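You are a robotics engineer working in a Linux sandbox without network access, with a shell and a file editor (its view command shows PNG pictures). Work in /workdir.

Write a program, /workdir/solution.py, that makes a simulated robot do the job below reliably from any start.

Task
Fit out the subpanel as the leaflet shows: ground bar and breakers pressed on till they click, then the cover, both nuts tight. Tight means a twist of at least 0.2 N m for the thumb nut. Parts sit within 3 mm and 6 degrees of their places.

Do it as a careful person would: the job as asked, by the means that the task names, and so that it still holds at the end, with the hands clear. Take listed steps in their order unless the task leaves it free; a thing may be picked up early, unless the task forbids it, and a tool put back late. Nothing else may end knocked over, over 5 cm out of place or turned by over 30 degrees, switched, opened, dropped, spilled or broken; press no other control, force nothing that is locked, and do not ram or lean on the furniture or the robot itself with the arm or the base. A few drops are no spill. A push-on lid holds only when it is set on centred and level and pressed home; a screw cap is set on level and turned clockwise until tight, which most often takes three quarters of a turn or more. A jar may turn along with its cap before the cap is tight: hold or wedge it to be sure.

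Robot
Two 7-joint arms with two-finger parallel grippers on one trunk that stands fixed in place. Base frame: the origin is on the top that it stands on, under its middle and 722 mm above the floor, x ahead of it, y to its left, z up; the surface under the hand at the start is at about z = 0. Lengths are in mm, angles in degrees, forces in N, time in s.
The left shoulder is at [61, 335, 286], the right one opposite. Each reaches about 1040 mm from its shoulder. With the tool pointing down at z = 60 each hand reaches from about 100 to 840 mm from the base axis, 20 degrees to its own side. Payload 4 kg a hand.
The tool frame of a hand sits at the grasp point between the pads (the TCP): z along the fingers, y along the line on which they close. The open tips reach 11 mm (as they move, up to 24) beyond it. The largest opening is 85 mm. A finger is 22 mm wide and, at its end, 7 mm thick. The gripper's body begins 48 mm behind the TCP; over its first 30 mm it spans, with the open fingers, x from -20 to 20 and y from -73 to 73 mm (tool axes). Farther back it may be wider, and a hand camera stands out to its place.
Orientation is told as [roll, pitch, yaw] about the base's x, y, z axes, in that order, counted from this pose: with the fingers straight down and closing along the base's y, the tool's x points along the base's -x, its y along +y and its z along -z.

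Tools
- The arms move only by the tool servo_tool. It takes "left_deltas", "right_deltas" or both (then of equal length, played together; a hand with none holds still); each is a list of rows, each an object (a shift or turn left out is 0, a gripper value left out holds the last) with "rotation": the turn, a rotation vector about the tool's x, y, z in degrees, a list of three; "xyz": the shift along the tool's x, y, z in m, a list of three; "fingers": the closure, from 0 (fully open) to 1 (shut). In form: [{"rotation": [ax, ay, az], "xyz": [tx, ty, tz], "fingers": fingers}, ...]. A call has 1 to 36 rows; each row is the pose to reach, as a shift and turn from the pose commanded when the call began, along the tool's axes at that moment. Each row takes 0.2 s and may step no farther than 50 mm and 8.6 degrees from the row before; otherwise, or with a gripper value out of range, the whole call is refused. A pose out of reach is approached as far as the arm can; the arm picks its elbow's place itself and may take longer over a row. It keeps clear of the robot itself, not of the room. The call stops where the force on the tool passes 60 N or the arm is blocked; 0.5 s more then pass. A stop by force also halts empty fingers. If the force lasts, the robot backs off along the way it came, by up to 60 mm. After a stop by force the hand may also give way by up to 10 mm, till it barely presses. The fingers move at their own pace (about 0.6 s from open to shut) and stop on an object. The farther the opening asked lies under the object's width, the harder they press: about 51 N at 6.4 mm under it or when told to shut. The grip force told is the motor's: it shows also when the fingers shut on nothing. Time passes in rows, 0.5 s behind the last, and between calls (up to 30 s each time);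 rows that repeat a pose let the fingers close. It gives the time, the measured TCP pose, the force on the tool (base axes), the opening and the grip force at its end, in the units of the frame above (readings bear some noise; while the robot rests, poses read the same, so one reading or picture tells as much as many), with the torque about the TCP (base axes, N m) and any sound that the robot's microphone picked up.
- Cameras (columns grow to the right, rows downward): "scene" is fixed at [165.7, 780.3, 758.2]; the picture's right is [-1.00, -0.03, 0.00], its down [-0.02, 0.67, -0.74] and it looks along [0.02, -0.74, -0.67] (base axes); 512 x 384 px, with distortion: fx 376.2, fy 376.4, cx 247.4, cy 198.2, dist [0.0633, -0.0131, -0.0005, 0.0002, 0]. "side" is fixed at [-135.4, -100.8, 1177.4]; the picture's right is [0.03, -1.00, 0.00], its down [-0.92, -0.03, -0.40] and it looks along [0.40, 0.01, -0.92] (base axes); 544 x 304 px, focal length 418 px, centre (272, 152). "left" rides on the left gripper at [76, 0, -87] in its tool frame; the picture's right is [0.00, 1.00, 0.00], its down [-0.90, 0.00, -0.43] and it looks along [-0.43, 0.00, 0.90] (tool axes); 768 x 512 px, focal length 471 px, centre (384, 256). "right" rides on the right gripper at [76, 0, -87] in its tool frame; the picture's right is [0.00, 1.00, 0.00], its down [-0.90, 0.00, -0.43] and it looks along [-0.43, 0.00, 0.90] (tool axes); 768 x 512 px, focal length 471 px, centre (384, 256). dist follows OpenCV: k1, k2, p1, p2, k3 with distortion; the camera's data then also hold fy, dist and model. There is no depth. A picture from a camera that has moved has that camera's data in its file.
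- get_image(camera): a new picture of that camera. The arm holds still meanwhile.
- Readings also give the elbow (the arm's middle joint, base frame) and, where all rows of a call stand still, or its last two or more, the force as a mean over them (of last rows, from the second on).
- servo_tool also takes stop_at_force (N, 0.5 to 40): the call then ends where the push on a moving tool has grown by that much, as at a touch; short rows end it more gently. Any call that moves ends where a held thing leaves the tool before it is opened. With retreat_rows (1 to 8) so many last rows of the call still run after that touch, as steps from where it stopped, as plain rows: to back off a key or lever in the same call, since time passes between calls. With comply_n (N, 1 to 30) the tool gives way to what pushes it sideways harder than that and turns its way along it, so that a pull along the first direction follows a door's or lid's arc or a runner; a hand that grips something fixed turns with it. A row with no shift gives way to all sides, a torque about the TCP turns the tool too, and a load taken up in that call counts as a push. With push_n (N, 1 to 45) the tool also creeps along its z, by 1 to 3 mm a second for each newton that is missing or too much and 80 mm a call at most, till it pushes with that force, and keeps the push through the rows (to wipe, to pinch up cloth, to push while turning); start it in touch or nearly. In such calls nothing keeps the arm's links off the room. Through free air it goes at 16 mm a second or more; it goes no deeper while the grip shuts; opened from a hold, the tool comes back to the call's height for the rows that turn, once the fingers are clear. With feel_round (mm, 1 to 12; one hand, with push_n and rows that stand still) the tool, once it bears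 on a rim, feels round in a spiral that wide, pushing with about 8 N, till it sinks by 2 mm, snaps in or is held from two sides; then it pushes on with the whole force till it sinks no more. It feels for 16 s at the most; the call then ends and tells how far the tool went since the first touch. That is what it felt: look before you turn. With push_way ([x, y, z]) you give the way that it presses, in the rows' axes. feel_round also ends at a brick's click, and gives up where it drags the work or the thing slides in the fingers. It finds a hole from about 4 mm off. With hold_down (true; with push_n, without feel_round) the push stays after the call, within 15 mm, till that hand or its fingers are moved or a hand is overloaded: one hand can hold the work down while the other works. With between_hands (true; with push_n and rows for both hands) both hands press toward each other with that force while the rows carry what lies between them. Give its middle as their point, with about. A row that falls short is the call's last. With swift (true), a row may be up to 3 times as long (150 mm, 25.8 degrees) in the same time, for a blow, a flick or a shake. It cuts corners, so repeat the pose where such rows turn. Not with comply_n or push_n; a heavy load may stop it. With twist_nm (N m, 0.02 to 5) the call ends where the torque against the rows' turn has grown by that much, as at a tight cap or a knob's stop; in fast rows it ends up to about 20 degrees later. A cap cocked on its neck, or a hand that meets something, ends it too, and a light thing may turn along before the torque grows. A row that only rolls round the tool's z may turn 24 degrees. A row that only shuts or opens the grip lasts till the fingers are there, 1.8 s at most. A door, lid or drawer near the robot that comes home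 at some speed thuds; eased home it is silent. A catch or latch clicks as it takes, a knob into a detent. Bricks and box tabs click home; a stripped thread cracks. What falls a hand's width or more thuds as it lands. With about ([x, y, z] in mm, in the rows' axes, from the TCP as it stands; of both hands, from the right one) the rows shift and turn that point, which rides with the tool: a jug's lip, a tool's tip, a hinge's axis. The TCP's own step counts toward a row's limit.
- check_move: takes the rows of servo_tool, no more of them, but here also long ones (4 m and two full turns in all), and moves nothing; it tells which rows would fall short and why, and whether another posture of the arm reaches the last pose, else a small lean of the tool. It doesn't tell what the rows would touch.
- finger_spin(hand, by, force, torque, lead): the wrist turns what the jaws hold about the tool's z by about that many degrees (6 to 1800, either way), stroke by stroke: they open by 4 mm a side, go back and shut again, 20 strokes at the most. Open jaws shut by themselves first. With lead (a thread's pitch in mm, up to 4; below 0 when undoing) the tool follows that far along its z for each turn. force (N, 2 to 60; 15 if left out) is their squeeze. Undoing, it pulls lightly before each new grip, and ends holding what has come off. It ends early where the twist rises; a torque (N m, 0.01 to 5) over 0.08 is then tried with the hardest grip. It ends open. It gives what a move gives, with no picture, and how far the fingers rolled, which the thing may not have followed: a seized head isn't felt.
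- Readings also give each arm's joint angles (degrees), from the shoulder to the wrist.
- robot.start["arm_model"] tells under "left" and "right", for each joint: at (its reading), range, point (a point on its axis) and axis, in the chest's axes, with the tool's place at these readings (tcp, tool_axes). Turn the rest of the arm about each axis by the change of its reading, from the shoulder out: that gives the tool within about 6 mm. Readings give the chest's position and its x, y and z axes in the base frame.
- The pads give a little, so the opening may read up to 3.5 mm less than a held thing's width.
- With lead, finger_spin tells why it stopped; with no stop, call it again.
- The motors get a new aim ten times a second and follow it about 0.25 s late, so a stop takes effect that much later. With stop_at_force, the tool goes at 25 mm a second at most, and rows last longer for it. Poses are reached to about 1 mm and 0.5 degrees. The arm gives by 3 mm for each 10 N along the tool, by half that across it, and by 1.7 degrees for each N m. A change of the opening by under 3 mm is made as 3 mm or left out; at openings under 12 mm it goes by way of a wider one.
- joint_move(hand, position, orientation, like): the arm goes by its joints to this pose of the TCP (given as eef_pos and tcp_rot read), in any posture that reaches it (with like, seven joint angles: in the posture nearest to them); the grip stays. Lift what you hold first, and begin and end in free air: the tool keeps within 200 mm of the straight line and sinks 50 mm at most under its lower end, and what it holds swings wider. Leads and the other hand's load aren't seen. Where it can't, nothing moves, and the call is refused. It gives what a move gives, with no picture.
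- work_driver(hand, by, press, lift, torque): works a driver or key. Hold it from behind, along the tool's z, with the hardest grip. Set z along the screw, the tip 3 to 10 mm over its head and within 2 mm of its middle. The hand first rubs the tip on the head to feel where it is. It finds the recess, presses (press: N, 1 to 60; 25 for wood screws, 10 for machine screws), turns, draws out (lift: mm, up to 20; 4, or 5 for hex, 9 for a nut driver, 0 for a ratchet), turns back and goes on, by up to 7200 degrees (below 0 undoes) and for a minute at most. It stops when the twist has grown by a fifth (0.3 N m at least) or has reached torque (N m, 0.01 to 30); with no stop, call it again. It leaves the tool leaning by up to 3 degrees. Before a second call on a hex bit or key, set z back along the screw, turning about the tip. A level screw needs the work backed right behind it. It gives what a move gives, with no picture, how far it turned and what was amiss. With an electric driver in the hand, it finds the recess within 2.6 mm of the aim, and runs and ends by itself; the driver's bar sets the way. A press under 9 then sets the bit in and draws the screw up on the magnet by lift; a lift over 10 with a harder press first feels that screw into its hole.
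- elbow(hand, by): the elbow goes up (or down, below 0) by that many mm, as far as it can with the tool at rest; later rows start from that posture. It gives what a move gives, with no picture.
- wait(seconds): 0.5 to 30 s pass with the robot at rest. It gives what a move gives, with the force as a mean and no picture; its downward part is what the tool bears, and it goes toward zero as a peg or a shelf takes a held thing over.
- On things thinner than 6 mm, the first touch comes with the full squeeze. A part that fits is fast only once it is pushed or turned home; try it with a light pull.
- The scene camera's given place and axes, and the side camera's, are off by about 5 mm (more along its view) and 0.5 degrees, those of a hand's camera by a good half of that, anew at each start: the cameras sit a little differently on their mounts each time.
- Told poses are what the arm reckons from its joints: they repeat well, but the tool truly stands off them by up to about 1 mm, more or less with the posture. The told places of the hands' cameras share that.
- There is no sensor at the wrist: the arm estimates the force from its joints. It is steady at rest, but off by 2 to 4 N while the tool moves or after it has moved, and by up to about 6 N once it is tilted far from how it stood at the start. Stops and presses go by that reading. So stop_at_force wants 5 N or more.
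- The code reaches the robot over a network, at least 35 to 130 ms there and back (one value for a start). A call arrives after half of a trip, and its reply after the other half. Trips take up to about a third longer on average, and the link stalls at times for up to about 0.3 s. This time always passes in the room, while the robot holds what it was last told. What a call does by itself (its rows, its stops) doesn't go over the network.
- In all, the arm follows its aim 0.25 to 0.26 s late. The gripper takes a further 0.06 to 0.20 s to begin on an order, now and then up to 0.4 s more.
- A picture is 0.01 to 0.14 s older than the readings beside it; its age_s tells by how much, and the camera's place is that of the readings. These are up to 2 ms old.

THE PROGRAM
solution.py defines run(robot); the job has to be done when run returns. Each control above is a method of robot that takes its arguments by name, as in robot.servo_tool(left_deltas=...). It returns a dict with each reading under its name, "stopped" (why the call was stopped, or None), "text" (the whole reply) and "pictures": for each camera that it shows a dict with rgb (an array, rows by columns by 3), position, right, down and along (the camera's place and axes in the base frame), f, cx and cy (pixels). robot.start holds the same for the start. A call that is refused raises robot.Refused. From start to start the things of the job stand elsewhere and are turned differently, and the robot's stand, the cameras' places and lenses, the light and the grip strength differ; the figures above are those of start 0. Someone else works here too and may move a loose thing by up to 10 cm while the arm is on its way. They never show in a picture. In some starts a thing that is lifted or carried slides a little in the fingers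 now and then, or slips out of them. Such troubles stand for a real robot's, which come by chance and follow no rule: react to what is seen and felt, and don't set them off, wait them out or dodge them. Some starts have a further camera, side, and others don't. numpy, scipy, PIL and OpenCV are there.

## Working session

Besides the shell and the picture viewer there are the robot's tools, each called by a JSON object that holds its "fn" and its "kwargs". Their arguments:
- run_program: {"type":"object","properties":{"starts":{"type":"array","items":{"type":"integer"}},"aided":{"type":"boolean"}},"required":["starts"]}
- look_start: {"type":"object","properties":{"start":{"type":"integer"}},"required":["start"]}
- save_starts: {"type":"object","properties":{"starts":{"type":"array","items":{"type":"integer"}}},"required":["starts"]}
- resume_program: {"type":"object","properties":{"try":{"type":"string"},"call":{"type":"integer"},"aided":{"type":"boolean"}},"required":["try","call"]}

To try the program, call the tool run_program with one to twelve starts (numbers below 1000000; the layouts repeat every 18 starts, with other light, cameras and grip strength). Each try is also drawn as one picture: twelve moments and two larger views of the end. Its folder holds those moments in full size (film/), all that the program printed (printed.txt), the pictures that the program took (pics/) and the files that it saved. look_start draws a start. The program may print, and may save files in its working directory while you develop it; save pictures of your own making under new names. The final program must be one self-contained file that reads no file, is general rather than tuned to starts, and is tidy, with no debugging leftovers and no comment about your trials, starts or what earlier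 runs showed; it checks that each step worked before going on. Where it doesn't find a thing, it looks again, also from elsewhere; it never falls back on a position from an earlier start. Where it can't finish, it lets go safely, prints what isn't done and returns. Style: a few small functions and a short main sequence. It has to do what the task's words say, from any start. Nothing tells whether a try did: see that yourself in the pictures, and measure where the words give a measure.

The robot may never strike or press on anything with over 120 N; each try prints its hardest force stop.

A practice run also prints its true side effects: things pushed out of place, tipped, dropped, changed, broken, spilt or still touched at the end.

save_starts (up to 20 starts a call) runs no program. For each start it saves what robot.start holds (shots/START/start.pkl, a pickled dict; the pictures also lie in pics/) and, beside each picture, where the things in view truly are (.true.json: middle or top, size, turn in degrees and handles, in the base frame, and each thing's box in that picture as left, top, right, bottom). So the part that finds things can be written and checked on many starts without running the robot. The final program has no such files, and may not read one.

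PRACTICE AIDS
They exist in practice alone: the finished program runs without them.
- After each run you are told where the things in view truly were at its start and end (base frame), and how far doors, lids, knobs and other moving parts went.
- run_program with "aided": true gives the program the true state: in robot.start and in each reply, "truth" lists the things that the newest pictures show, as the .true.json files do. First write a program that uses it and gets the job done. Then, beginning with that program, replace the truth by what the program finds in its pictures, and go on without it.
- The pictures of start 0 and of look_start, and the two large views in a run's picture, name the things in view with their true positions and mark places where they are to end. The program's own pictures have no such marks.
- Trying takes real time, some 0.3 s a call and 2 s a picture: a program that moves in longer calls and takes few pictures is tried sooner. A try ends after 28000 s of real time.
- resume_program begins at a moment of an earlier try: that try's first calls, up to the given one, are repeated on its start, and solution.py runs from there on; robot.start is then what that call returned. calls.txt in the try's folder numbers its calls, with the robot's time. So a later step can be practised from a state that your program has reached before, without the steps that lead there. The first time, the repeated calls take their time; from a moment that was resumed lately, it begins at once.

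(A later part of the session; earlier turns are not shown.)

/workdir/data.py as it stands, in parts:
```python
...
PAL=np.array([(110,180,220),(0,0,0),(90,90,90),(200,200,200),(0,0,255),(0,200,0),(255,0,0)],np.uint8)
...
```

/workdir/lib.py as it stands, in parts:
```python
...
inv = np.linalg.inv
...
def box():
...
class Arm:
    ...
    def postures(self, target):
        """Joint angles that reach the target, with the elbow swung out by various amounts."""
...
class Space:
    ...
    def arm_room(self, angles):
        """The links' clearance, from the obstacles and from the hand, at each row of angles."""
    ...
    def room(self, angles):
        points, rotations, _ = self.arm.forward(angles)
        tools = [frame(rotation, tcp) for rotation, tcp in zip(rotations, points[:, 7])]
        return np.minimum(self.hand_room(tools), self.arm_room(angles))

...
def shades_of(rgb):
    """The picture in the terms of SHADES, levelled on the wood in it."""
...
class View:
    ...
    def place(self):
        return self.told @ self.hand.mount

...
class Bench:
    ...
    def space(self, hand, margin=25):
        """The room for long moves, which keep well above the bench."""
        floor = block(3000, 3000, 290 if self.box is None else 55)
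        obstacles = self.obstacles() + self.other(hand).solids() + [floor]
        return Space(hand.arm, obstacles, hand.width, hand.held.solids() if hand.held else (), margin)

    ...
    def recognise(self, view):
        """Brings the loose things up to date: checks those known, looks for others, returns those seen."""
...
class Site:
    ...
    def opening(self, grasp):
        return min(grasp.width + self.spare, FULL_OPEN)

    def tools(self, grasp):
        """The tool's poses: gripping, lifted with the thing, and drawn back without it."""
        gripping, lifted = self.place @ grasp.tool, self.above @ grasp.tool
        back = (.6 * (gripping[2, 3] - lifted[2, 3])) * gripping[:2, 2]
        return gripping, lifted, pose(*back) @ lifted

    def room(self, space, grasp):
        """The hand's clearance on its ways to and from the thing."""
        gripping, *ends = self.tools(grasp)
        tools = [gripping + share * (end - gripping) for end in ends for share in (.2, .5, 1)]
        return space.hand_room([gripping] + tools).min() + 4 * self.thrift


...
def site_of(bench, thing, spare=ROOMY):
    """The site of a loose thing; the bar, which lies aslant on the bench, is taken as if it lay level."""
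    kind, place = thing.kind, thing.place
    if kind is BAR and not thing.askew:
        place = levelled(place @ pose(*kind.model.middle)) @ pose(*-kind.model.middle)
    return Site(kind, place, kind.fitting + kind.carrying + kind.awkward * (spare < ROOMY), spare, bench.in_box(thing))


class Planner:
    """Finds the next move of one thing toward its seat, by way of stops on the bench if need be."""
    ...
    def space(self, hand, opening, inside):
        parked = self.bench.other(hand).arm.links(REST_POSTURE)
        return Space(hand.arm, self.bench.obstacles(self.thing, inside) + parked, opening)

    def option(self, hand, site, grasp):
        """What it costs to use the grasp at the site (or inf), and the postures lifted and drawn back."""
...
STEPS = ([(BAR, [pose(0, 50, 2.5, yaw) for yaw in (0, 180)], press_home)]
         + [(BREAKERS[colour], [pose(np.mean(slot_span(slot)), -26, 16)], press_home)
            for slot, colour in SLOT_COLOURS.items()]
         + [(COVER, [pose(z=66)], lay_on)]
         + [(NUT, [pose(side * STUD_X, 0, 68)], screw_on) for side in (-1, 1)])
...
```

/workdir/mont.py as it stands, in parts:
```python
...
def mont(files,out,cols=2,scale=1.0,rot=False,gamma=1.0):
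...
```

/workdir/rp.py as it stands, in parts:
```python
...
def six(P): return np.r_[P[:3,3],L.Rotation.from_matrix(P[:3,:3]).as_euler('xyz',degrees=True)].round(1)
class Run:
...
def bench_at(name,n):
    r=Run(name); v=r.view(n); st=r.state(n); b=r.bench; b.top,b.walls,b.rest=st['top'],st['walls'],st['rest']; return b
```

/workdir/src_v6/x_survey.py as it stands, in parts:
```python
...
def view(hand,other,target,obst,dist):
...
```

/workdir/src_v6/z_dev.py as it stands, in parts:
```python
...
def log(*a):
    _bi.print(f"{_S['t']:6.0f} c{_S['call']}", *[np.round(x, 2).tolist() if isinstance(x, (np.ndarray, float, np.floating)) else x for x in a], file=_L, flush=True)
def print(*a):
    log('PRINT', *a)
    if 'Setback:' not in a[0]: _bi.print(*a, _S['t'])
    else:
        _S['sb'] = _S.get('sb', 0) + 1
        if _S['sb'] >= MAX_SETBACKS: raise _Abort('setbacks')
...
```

View /workdir/runs/019_start1010/pics/151_right.png

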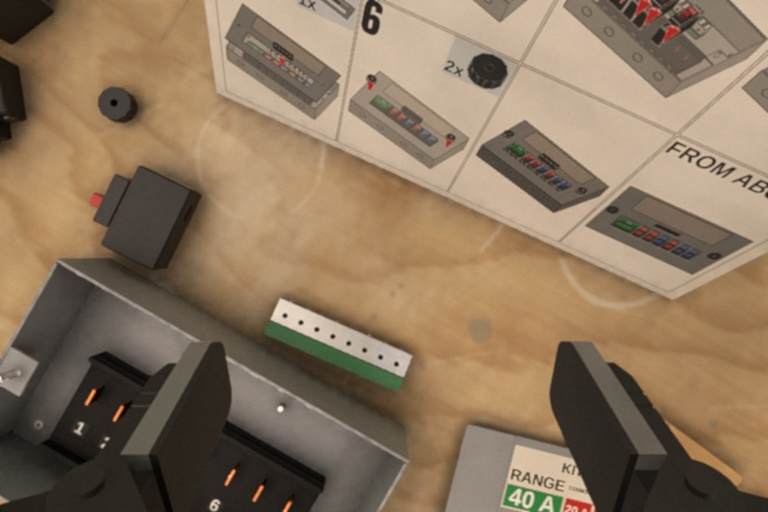

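```bash
cd /workdir; cat > t31.py <<'E'
import warnings; warnings.simplefilter('ignore')
from t8 import *
r=Run('019_start1010'); b=bench_at('019_start1010',26); v=r.view(26); 
b.recognise(v)
t=[t for t in b.loose if t.kind is L.BAR][0]; print(six(t.place), 'in box frame', six(L.inv(b.box)@t.place))
P=L.Planner(b,t,[b.box@s for s in L.STEPS[0][1]])
for spare in (16,8):
  site=L.site_of(b,t,spare)
  for h in b.hands:
    out=[]
    for g in site.grasps:
        sp=P.space(h,site.opening(g),site.inside); tools=site.tools(g); po=h.arm.postures(tools[0])
        ln=int(np.degrees(np.arccos(min(1,-(site.place@g.tool)[2,2])))+.5)
        out.append(f'w{g.width:.0f}l{ln}:p{len(po)}r{site.room(sp,g):.0f}'+(f'a{sp.arm_room(po).max():.0f}' if len(po) else '')+('*' if P.option(h,site,g)[0]<np.inf else ''))
    print('  ',spare,h.side,' '.join(o for o in out if 'p0' not in o))
E
python t31.py
```

```text
[ 355.3 -190.7    9.3   96.    -0.    96.2] in box frame [  60.8  105.1    8.1   96.     0.  -173.5]
   16 left w32l15:p3r-20a77 w32l15:p5r-20a77 w32l60:p5r-37a-2 w32l60:p4r-37a-2 w32l45:p5r-28a42 w32l45:p5r-28a42 w32l30:p4r-26a58 w32l30:p4r-26a58 w32l15:p4r-24a77 w32l15:p5r-24a77 w32l0:p3r-22a81 w32l0:p5r-22a81
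   16 right w32l15:p5r-20a77 w32l15:p5r-20a77 w32l30:p3r-19a74 w32l30:p5r-19a74 w32l45:p2r-19a42 w32l45:p5r-19a42 w32l60:p3r-17a31 w32l60:p5r-32a31 w32l60:p5r-37a-2 w32l60:p3r-37a-2 w32l45:p5r-28a42 w32l45:p3r-28a42 w32l30:p5r-26a58 w32l30:p3r-26a58 w32l15:p5r-24a77 w32l15:p3r-24a77 w32l0:p5r-22a81 w32l0:p4r-22a81
   8 left w32l15:p3r-13a77 w32l15:p5r-13a77 w32l60:p5r-33a-2 w32l60:p4r-33a-2 w32l45:p5r-24a42 w32l45:p5r-24a42 w32l30:p4r-18a58 w32l30:p4r-18a58 w32l15:p4r-17a77 w32l15:p5r-17a77 w32l0:p3r-15a81 w32l0:p5r-15a81 w32l23:p4r-12a72 w32l23:p4r-12a72 w32l53:p4r-32a21 w32l53:p3r-32a21 w32l38:p4r-19a48 w32l38:p4r-19a48 w32l23:p4r-17a69 w32l23:p5r-17a69 w32l8:p3r-16a81 w32l8:p5r-16a81 w32l8:p3r-15a81 w32l8:p5r-15a81
   8 right w32l15:p5r-13a77 w32l15:p5r-13a77 w32l30:p3r-12a74 w32l30:p5r-12a74 w32l45:p2r-15a42 w32l45:p5r-15a42 w32l60:p3r-12a31 w32l60:p5r-28a31 w32l60:p5r-33a-2 w32l60:p3r-33a-2 w32l45:p5r-24a42 w32l45:p3r-24a42 w32l30:p5r-18a58 w32l30:p3r-18a58 w32l15:p5r-17a77 w32l15:p3r-17a77 w32l0:p5r-15a81 w32l0:p4r-15a81 w32l23:p4r-12a73 w32l23:p5r-12a72 w32l38:p2r-17a59 w32l38:p5r-17a59 w32l53:p2r-16a35 w32l53:p5r-16a35 w32l53:p5r-32a21 w32l53:p3r-32a21 w32l38:p5r-19a48 w32l38:p3r-19a48 w32l23:p5r-17a69 w32l23:p3r-17a69 w32l8:p5r-16a81 w32l8:p4r-16a81 w32l8:p5r-15a81 w32l8:p4r-15a81
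```

```bash
cd /workdir; for s in 1008 1014 1016; do echo == $s; grep -n -E "MISPLACED|slipped|INSPECT|pic |seen|ASKEW|askew|PLAN|Setback" runs/019_start$s/log.txt | awk '/MISPLACED|slipped/{f=1} f' | head -24 | cut -c1-200; done; cat mont.py; sed -n 1,90p src/z_dev.py | cut -c1-200 | grep -n -i askew
```

```text
== 1008
207:   382 c163 MISPLACED ground bar
208:   382 c163 PRINT Setback: misplaced for practice.
209:   382 c163 INSPECT [364.0, -160.0, 92.0] 3 ['grou']
212:   386 c166   pic 32 right
213:   386 c166   seen 15 A 0.70 d1.3; 20 A 0.72 d1.4;
215:   389 c168   pic 33 right
216:   389 c168   seen 20 A 0.64 d1.0; 15 A 0.75 d1.4; 20 A 0.68 d1.1;
218:   392 c170   pic 34 right
219:   392 c170   seen 15 A 0.79 d0.2;
220:   392 c170 INSPECT [300.0, -180.0, -0.0] 3 ['grou']
222:   395 c172   pic 35 right
223:   395 c172   seen 15 A 0.78 d0.3;
225:   398 c174   pic 36 right
226:   398 c174   seen 20 A 0.63 d0.9; 15 A 0.74 d2.6; 20 A 0.77 d0.5;
228:   404 c176   pic 37 right
229:   404 c176   seen 20 A 0.67 d0.7;
230:   404 c176   ASKEW grou 3 [340.0, -119.0, 77.0] [333.4, -112.9, 71.6, -139.1, -67.6, -126.6] 0.24
231:   404 c176 INSPECT [370.0, -120.0, 8.0] 1 ['grou']
233:   413 c178   pic 38 right
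234:   413 c178   seen 15 A 0.83 d0.1; 15 A 0.74 d0.5; 20 A 0.72 d1.0;
235:   413 c178 INSPECT [370.0, -350.0, 8.0] 1 ['grou']
237:   417 c180   pic 39 right
238:   417 c180   seen cove 0.83 d1.3;
239:   417 c180 INSPECT [140.0, -120.0, 8.0] 1 ['grou']
== 1014
184:   336 c150 MISPLACED ground bar
185:   336 c150 PRINT Setback: misplaced for practice.
186:   336 c150 INSPECT [354.0, 124.0, 69.0] 3 ['grou']
189:   341 c153   pic 27 left
190:   341 c153   seen thum 0.83 d1.6; thum 0.82 d0.2;
192:   344 c155   pic 28 left
193:   344 c155   seen 15 A 0.78 d0.4; thum 0.88 d0.3; thum 0.86 d0.3; 20 A 0.68 d2.8; 15 A 0.64 d2.3;
195:   348 c157   pic 29 left
196:   348 c157   seen 15 A 0.78 d0.3;
197:   348 c157 INSPECT [300.0, 120.0, 1.0] 3 ['grou']
199:   351 c159   pic 30 left
200:   351 c159   seen 15 A 0.64 d0.5; thum 0.84 d0.4; thum 0.81 d0.5;
202:   355 c161   pic 31 left
203:   355 c161   seen 15 A 0.85 d0.6; thum 0.88 d0.0; thum 0.85 d0.2;
205:   359 c163   pic 32 left
206:   359 c163   seen 15 A 0.80 d0.4; thum 0.86 d0.5;
207:   359 c163 INSPECT [370.0, 110.0, 8.0] 1 ['grou']
209:   365 c165   pic 33 left
210:   365 c165   seen 15 A 0.64 d0.7; thum 0.88 d0.2; thum 0.69 d0.4;
211:   365 c165 INSPECT [140.0, 110.0, 8.0] 1 ['grou']
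215:   375 c169   pic 34 right
216:   375 c169   seen 15 A 0.79 d0.5; thum 0.75 d0.9;
217:   375 c169 INSPECT [370.0, 340.0, 8.0] 1 ['grou']
221:   387 c173   pic 35 left
== 1016
176:   343 c142    REFUSED right the ground bar slipped out [36.0, 54.0, 0.0, 50.0, 0.0, 77.0, -36.0] [36.0, 54.0, -0.0, 50.0, 0.0, 77.0, -36.0] w 0.0
177:   343 c143 PRINT Setback: the ground bar slipped out.
179:   346 c144 INSPECT [581.0, 50.0, 152.0] 3 ['grou']
185:   358 c150   pic 27 left
186:   358 c150   seen 15 A 0.68 d0.4;
188:   363 c152   pic 28 left
189:   363 c152   seen 20 A 0.64 d1.8; 15 A 0.78 d0.5;
191:   367 c154   pic 29 left
192:   367 c154   seen 20 A 0.70 d0.6;
193:   367 c154   ASKEW grou 2 [774.0, 260.0, 55.0] [772.6, 236.3, 49.3, 57.8, 53.9, 47.7] 0.25
194:   367 c154 INSPECT [580.0, -0.0, 1.0] 3 ['grou']
200:   385 c160   pic 30 right
201:   385 c160   seen cove 0.72 d0.8; 15 A 0.81 d1.0;
203:   390 c162   pic 31 right
204:   390 c162   seen 20 A 0.78 d1.2; 15 A 0.68 d0.5;
206:   395 c164   pic 32 right
207:   395 c164   seen 20 A 0.58 d0.8; 15 A 0.74 d1.1;
208:   395 c164   ASKEW grou 2 [804.0, -38.0, 9.0] [819.2, -26.7, -7.4, 132.7, 85.8, -129.8] 0.27
209:   395 c164 INSPECT [600.0, 110.0, 8.0] 1 ['grou']
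214:   411 c169   pic 33 left
215:   411 c169   seen 15 A 0.80 d1.0;
216:   411 c169 INSPECT [600.0, -120.0, 8.0] 1 ['grou']
221:   424 c174   pic 34 right
222:   424 c174   seen 15 A 0.67 d1.6;
import cv2,numpy as np,sys
def mont(files,out,cols=2,scale=1.0,rot=False,gamma=1.0):
    ims=[]
    for f in files:
        im=cv2.imread(f) if isinstance(f,str) else f
        if rot: im=im[::-1,::-1]
        if scale!=1: im=cv2.resize(im,None,fx=scale,fy=scale,interpolation=cv2.INTER_AREA if scale<1 else cv2.INTER_CUBIC)
        if gamma!=1: im=(255*(im/255.)**gamma).astype(np.uint8)
        ims.append(im)
    h=max(i.shape[0] for i in ims); w=max(i.shape[1] for i in ims)
    ims=[cv2.copyMakeBorder(i,0,h-i.shape[0],0,w-i.shape[1],cv2.BORDER_CONSTANT) for i in ims]
    while len(ims)%cols: ims.append(np.zeros_like(ims[0]))
    cv2.imwrite(out,np.vstack([np.hstack(ims[j:j+cols]) for j in range(0,len(ims),cols)]))
if __name__=='__main__':
    import argparse
    a=argparse.ArgumentParser(); a.add_argument('files',nargs='+'); a.add_argument('-c',type=int,default=2); a.add_argument('-s',type=float,default=1); a.add_argument('-r',action='store_true'); a.add_argument('-g',type=float,default=1); a.add_argument('-o',default='/workdir/v/m.png')
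    a=a.parse_args(); mont(a.files,a.o,a.c,a.s,a.r,a.g)
53:_askew = Kind.find_askew
54:def find_askew(self, views, point):
55:    r = _askew(self, views, point); log('  ASKEW', self.name[:4], len(views), point.round(), _six(r[0]), r[1]); return r
56:Kind.find_askew = find_askew
```

```bash
cd /workdir; python - <<'E'
from rp import *
from mont import mont
fs=[]
for s,ns in ((1008,(32,33,34)),(1014,(27,28,29)),(1016,(27,28,29))):
    r=Run(f'019_start{s}'); fs+=[r.pics[n-1] for n in ns]
mont(fs,'v/m.png',3,.66)
E
```

```text
(no output)
```

View /workdir/v/m.png

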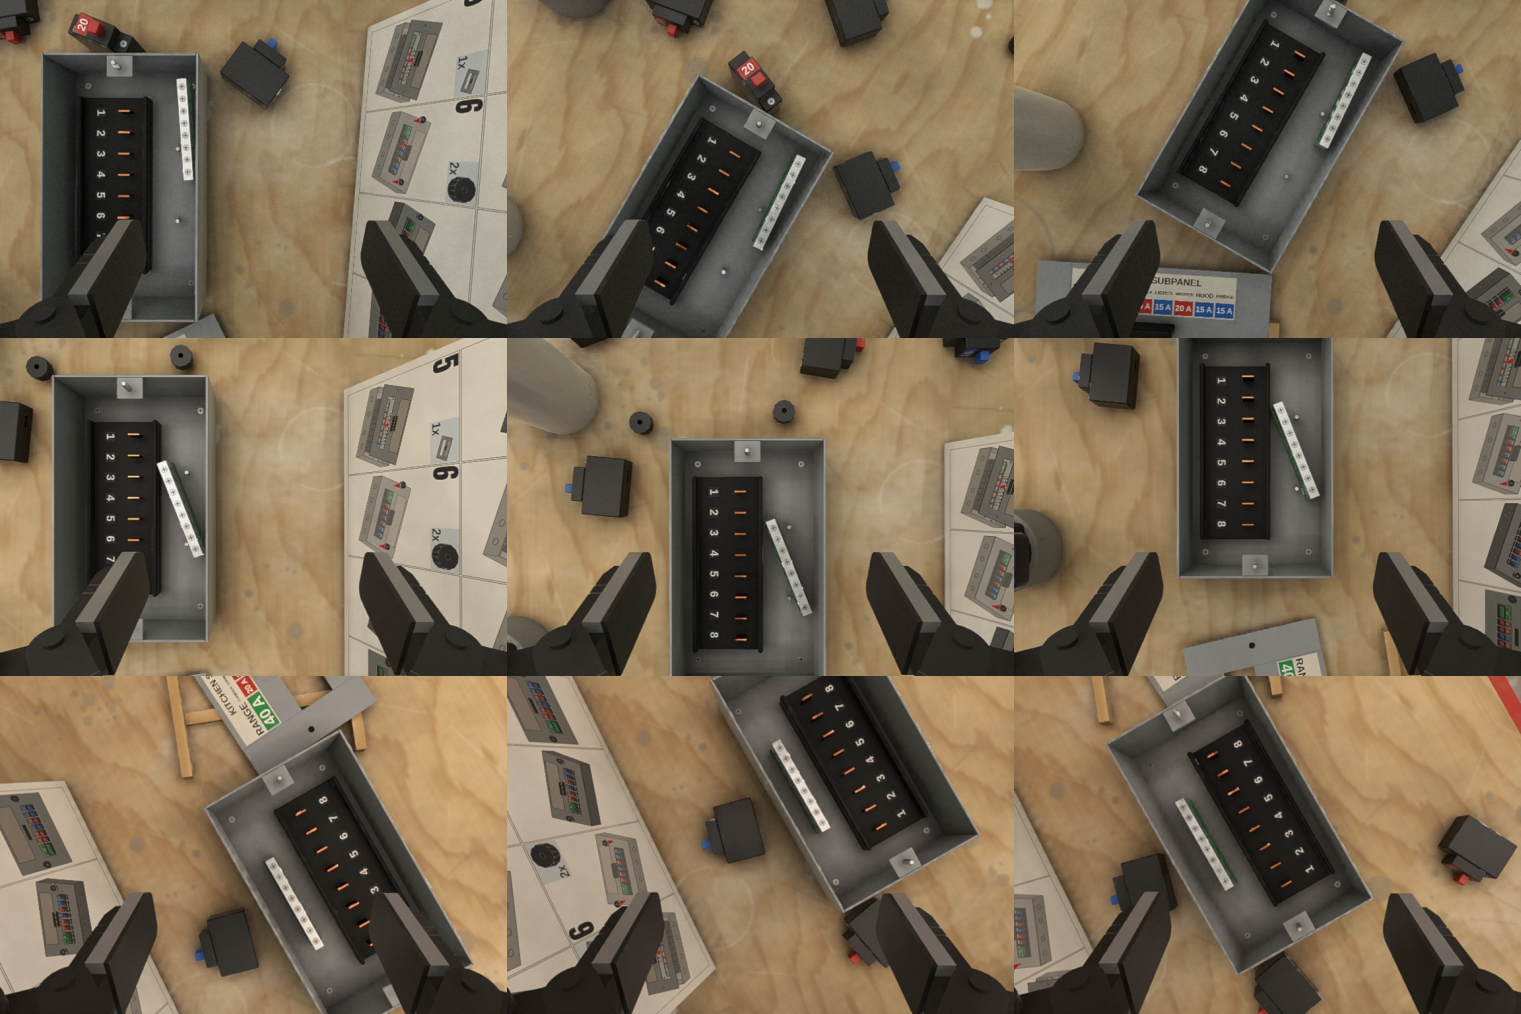

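```bash
cd /workdir; for s in 1013 1019; do grep -n -E "MISPLACED|INSPECT|pic |ASKEW|PLAN|Setback" runs/019_start$s/log.txt | tail -32 | awk '/MISPLACED/{f=1} f' | head -9 | cut -c1-150; done; python - <<'E'
from rp import *
from mont import mont
fs=[]
for s in (1013,1019):
    r=Run(f'019_start{s}'); fs+=r.pics[-3:]
mont(fs,'v/m.png',3,.66)
E
```

```text
781:  1393 c636 MISPLACED 15 A breaker
782:  1393 c636 PRINT Setback: misplaced for practice.
783:  1393 c636 INSPECT [300.0, -227.0, 157.0] 3 ['15 A']
786:  1397 c639   pic 91 left
789:  1399 c641   pic 92 left
792:  1402 c643   pic 93 left
794:  1402 c643   ASKEW 15 A 2 [277.0, -192.0, 108.0] [269.9, -198.5, 22.9, -4.2, -5.6, -88.1] 0.36
795:  1402 c643   ASKEW 15 A 3 [325.0, -304.0, 25.0] [369.9, -264.0, 62.6, -138.3, -33.7, 163.2] 0.54
796:  1402 c643   ASKEW 15 A 3 [279.0, -192.0, 84.0] [274.3, -196.2, 17.7, 0.7, -4.5, -90.3] 0.39
338:   566 c284 MISPLACED 20 A breaker
339:   566 c284 PRINT Setback: misplaced for practice.
340:   566 c284 INSPECT [293.0, -224.0, 153.0] 3 ['20 A']
345:   575 c289   pic 39 left
348:   579 c291   pic 40 left
351:   583 c293   pic 41 left
353:   583 c293   ASKEW 20 A 3 [250.0, -307.0, 43.0] [260.1, -237.7, 38.5, 90.6, 85.3, -2.9] 0.61
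354:   583 c293 PRINT Setback: no 20 A breaker can be reached.
355:   583 c293 INSPECT [258.0, -275.0, 38.0] 3 ['20 A']
```

View /workdir/v/m.png

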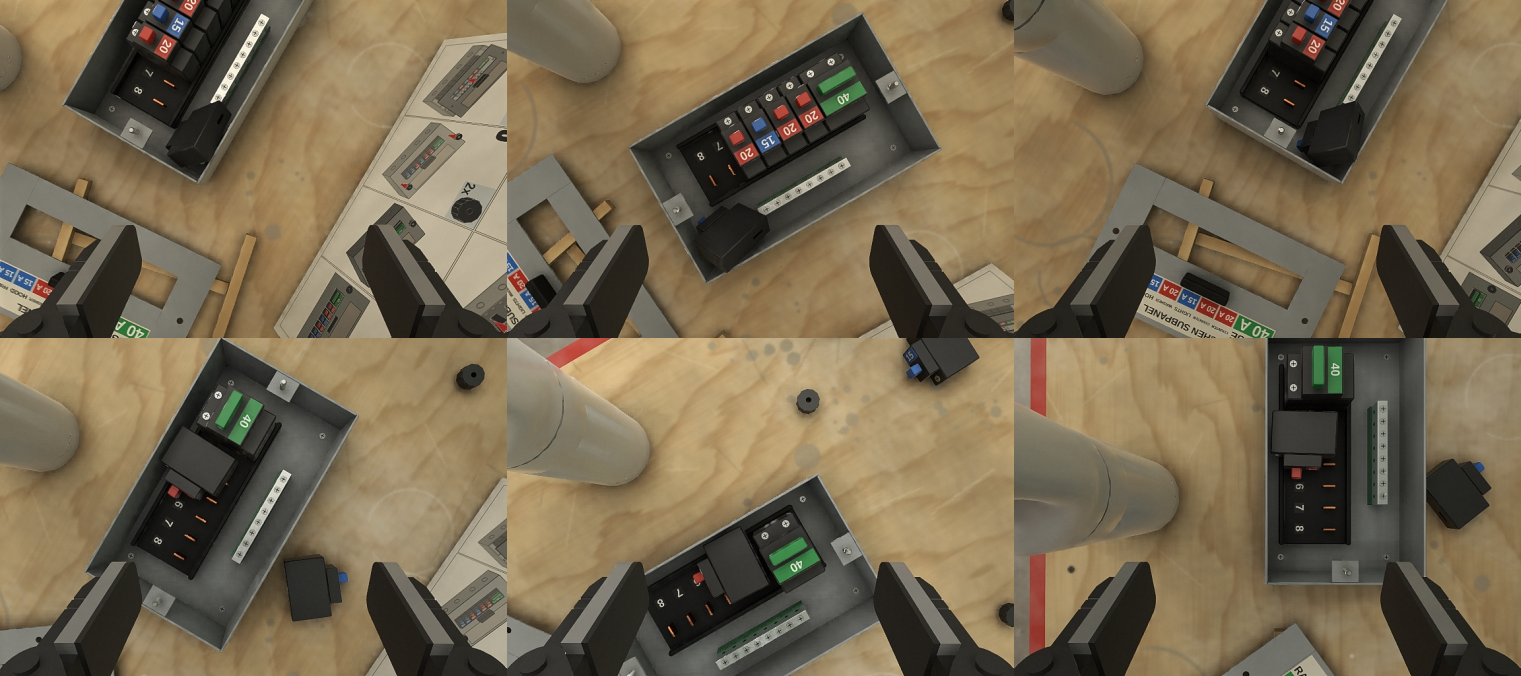

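```bash
cd /workdir; for s in 1012 1018; do grep -n -E "MISPLACED|INSPECT|pic |ASKEW|PLAN|Setback" runs/019_start$s/log.txt | awk '/MISPLACED thumb/{f=1} f' | grep -m6 pic | cut -c1-150; done; python - <<'E'
from rp import *
from mont import mont
import subprocess
fs=[]
for s in (1012,1018):
    out=subprocess.getoutput(f"awk '/MISPLACED thumb/{{f=1}} f' runs/019_start{s}/log.txt | grep -m3 ' pic '")
    ns=[int(x) for x in re.findall(r'pic (\d+)',out)]
    r=Run(f'019_start{s}'); fs+=[r.pics[n-1] for n in ns]
mont(fs,'v/m.png',3,.66)
E
```

```text
999:  1636 c826   pic 103 left
1002:  1638 c828   pic 104 left
1005:  1642 c830   pic 105 left
1017:  1667 c836   pic 106 right
1020:  1670 c838   pic 107 right
1023:  1672 c840   pic 108 right
909:  1490 c750   pic 98 left
912:  1493 c752   pic 99 left
915:  1495 c754   pic 100 left
922:  1505 c759   pic 101 right
925:  1507 c761   pic 102 right
928:  1510 c763   pic 103 right
```

View /workdir/v/m.png

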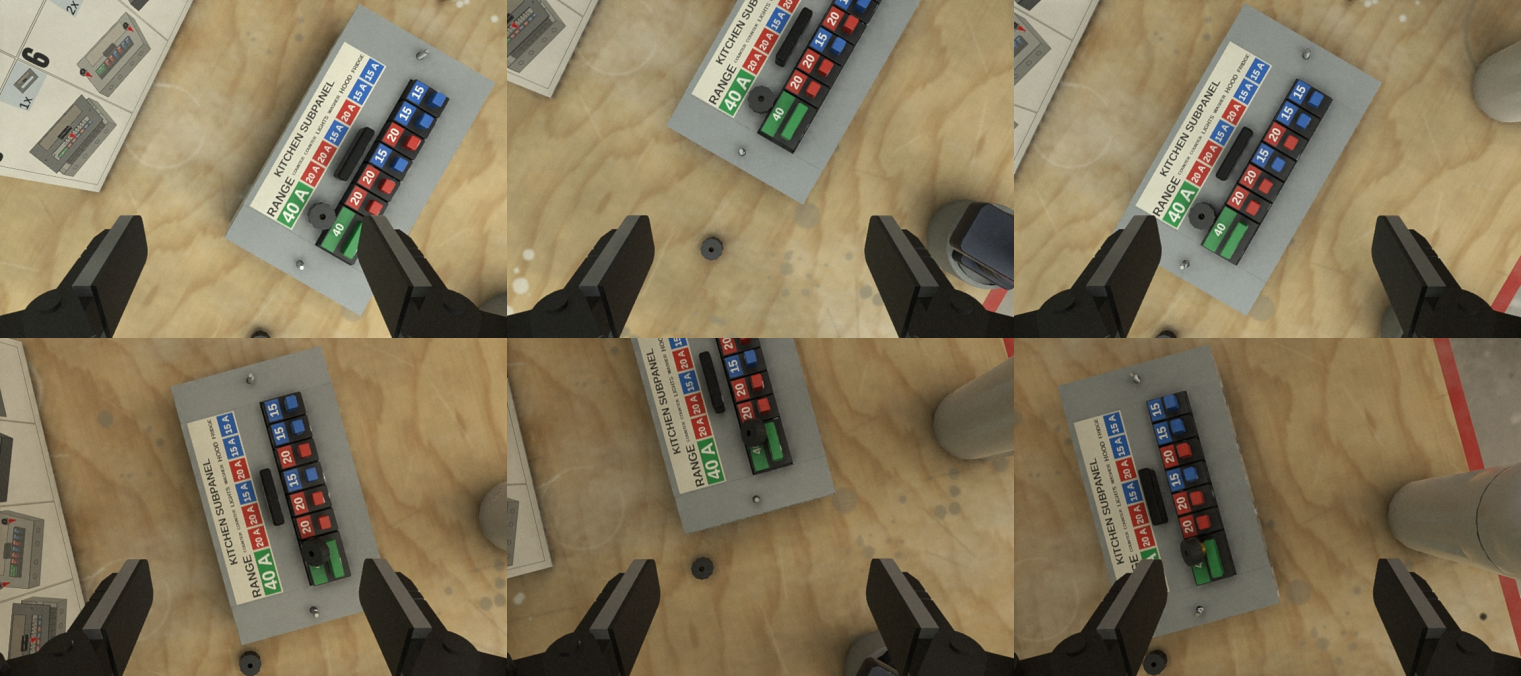

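```bash
cd /workdir; python - <<'E'
import warnings; warnings.simplefilter('ignore')
from rp import *
from mont import mont
ims=[]
for s,n in ((1008,33),(1014,28),(1016,28),(1010,26),(1012,105),(1018,98)):
    r=Run(f'019_start{s}'); v=r.view(n)
    sh=L.shades_of(v.rgb); im=np.array(PAL,np.uint8)[v.labels][...,::-1].copy()
    im[(v.labels==L.GREY)&(sh[...,0]>.1)]=(255,200,255)
    im[(v.labels==L.GREY)&(sh[...,0]>.2)]=(255,255,0)
    im[(v.labels==L.GREY)&(sh[...,0]>.3)]=(255,255,255)
    ims.append(im)
mont(ims,'v/m.png',3,.66)
E
```

```text
(no output)
```

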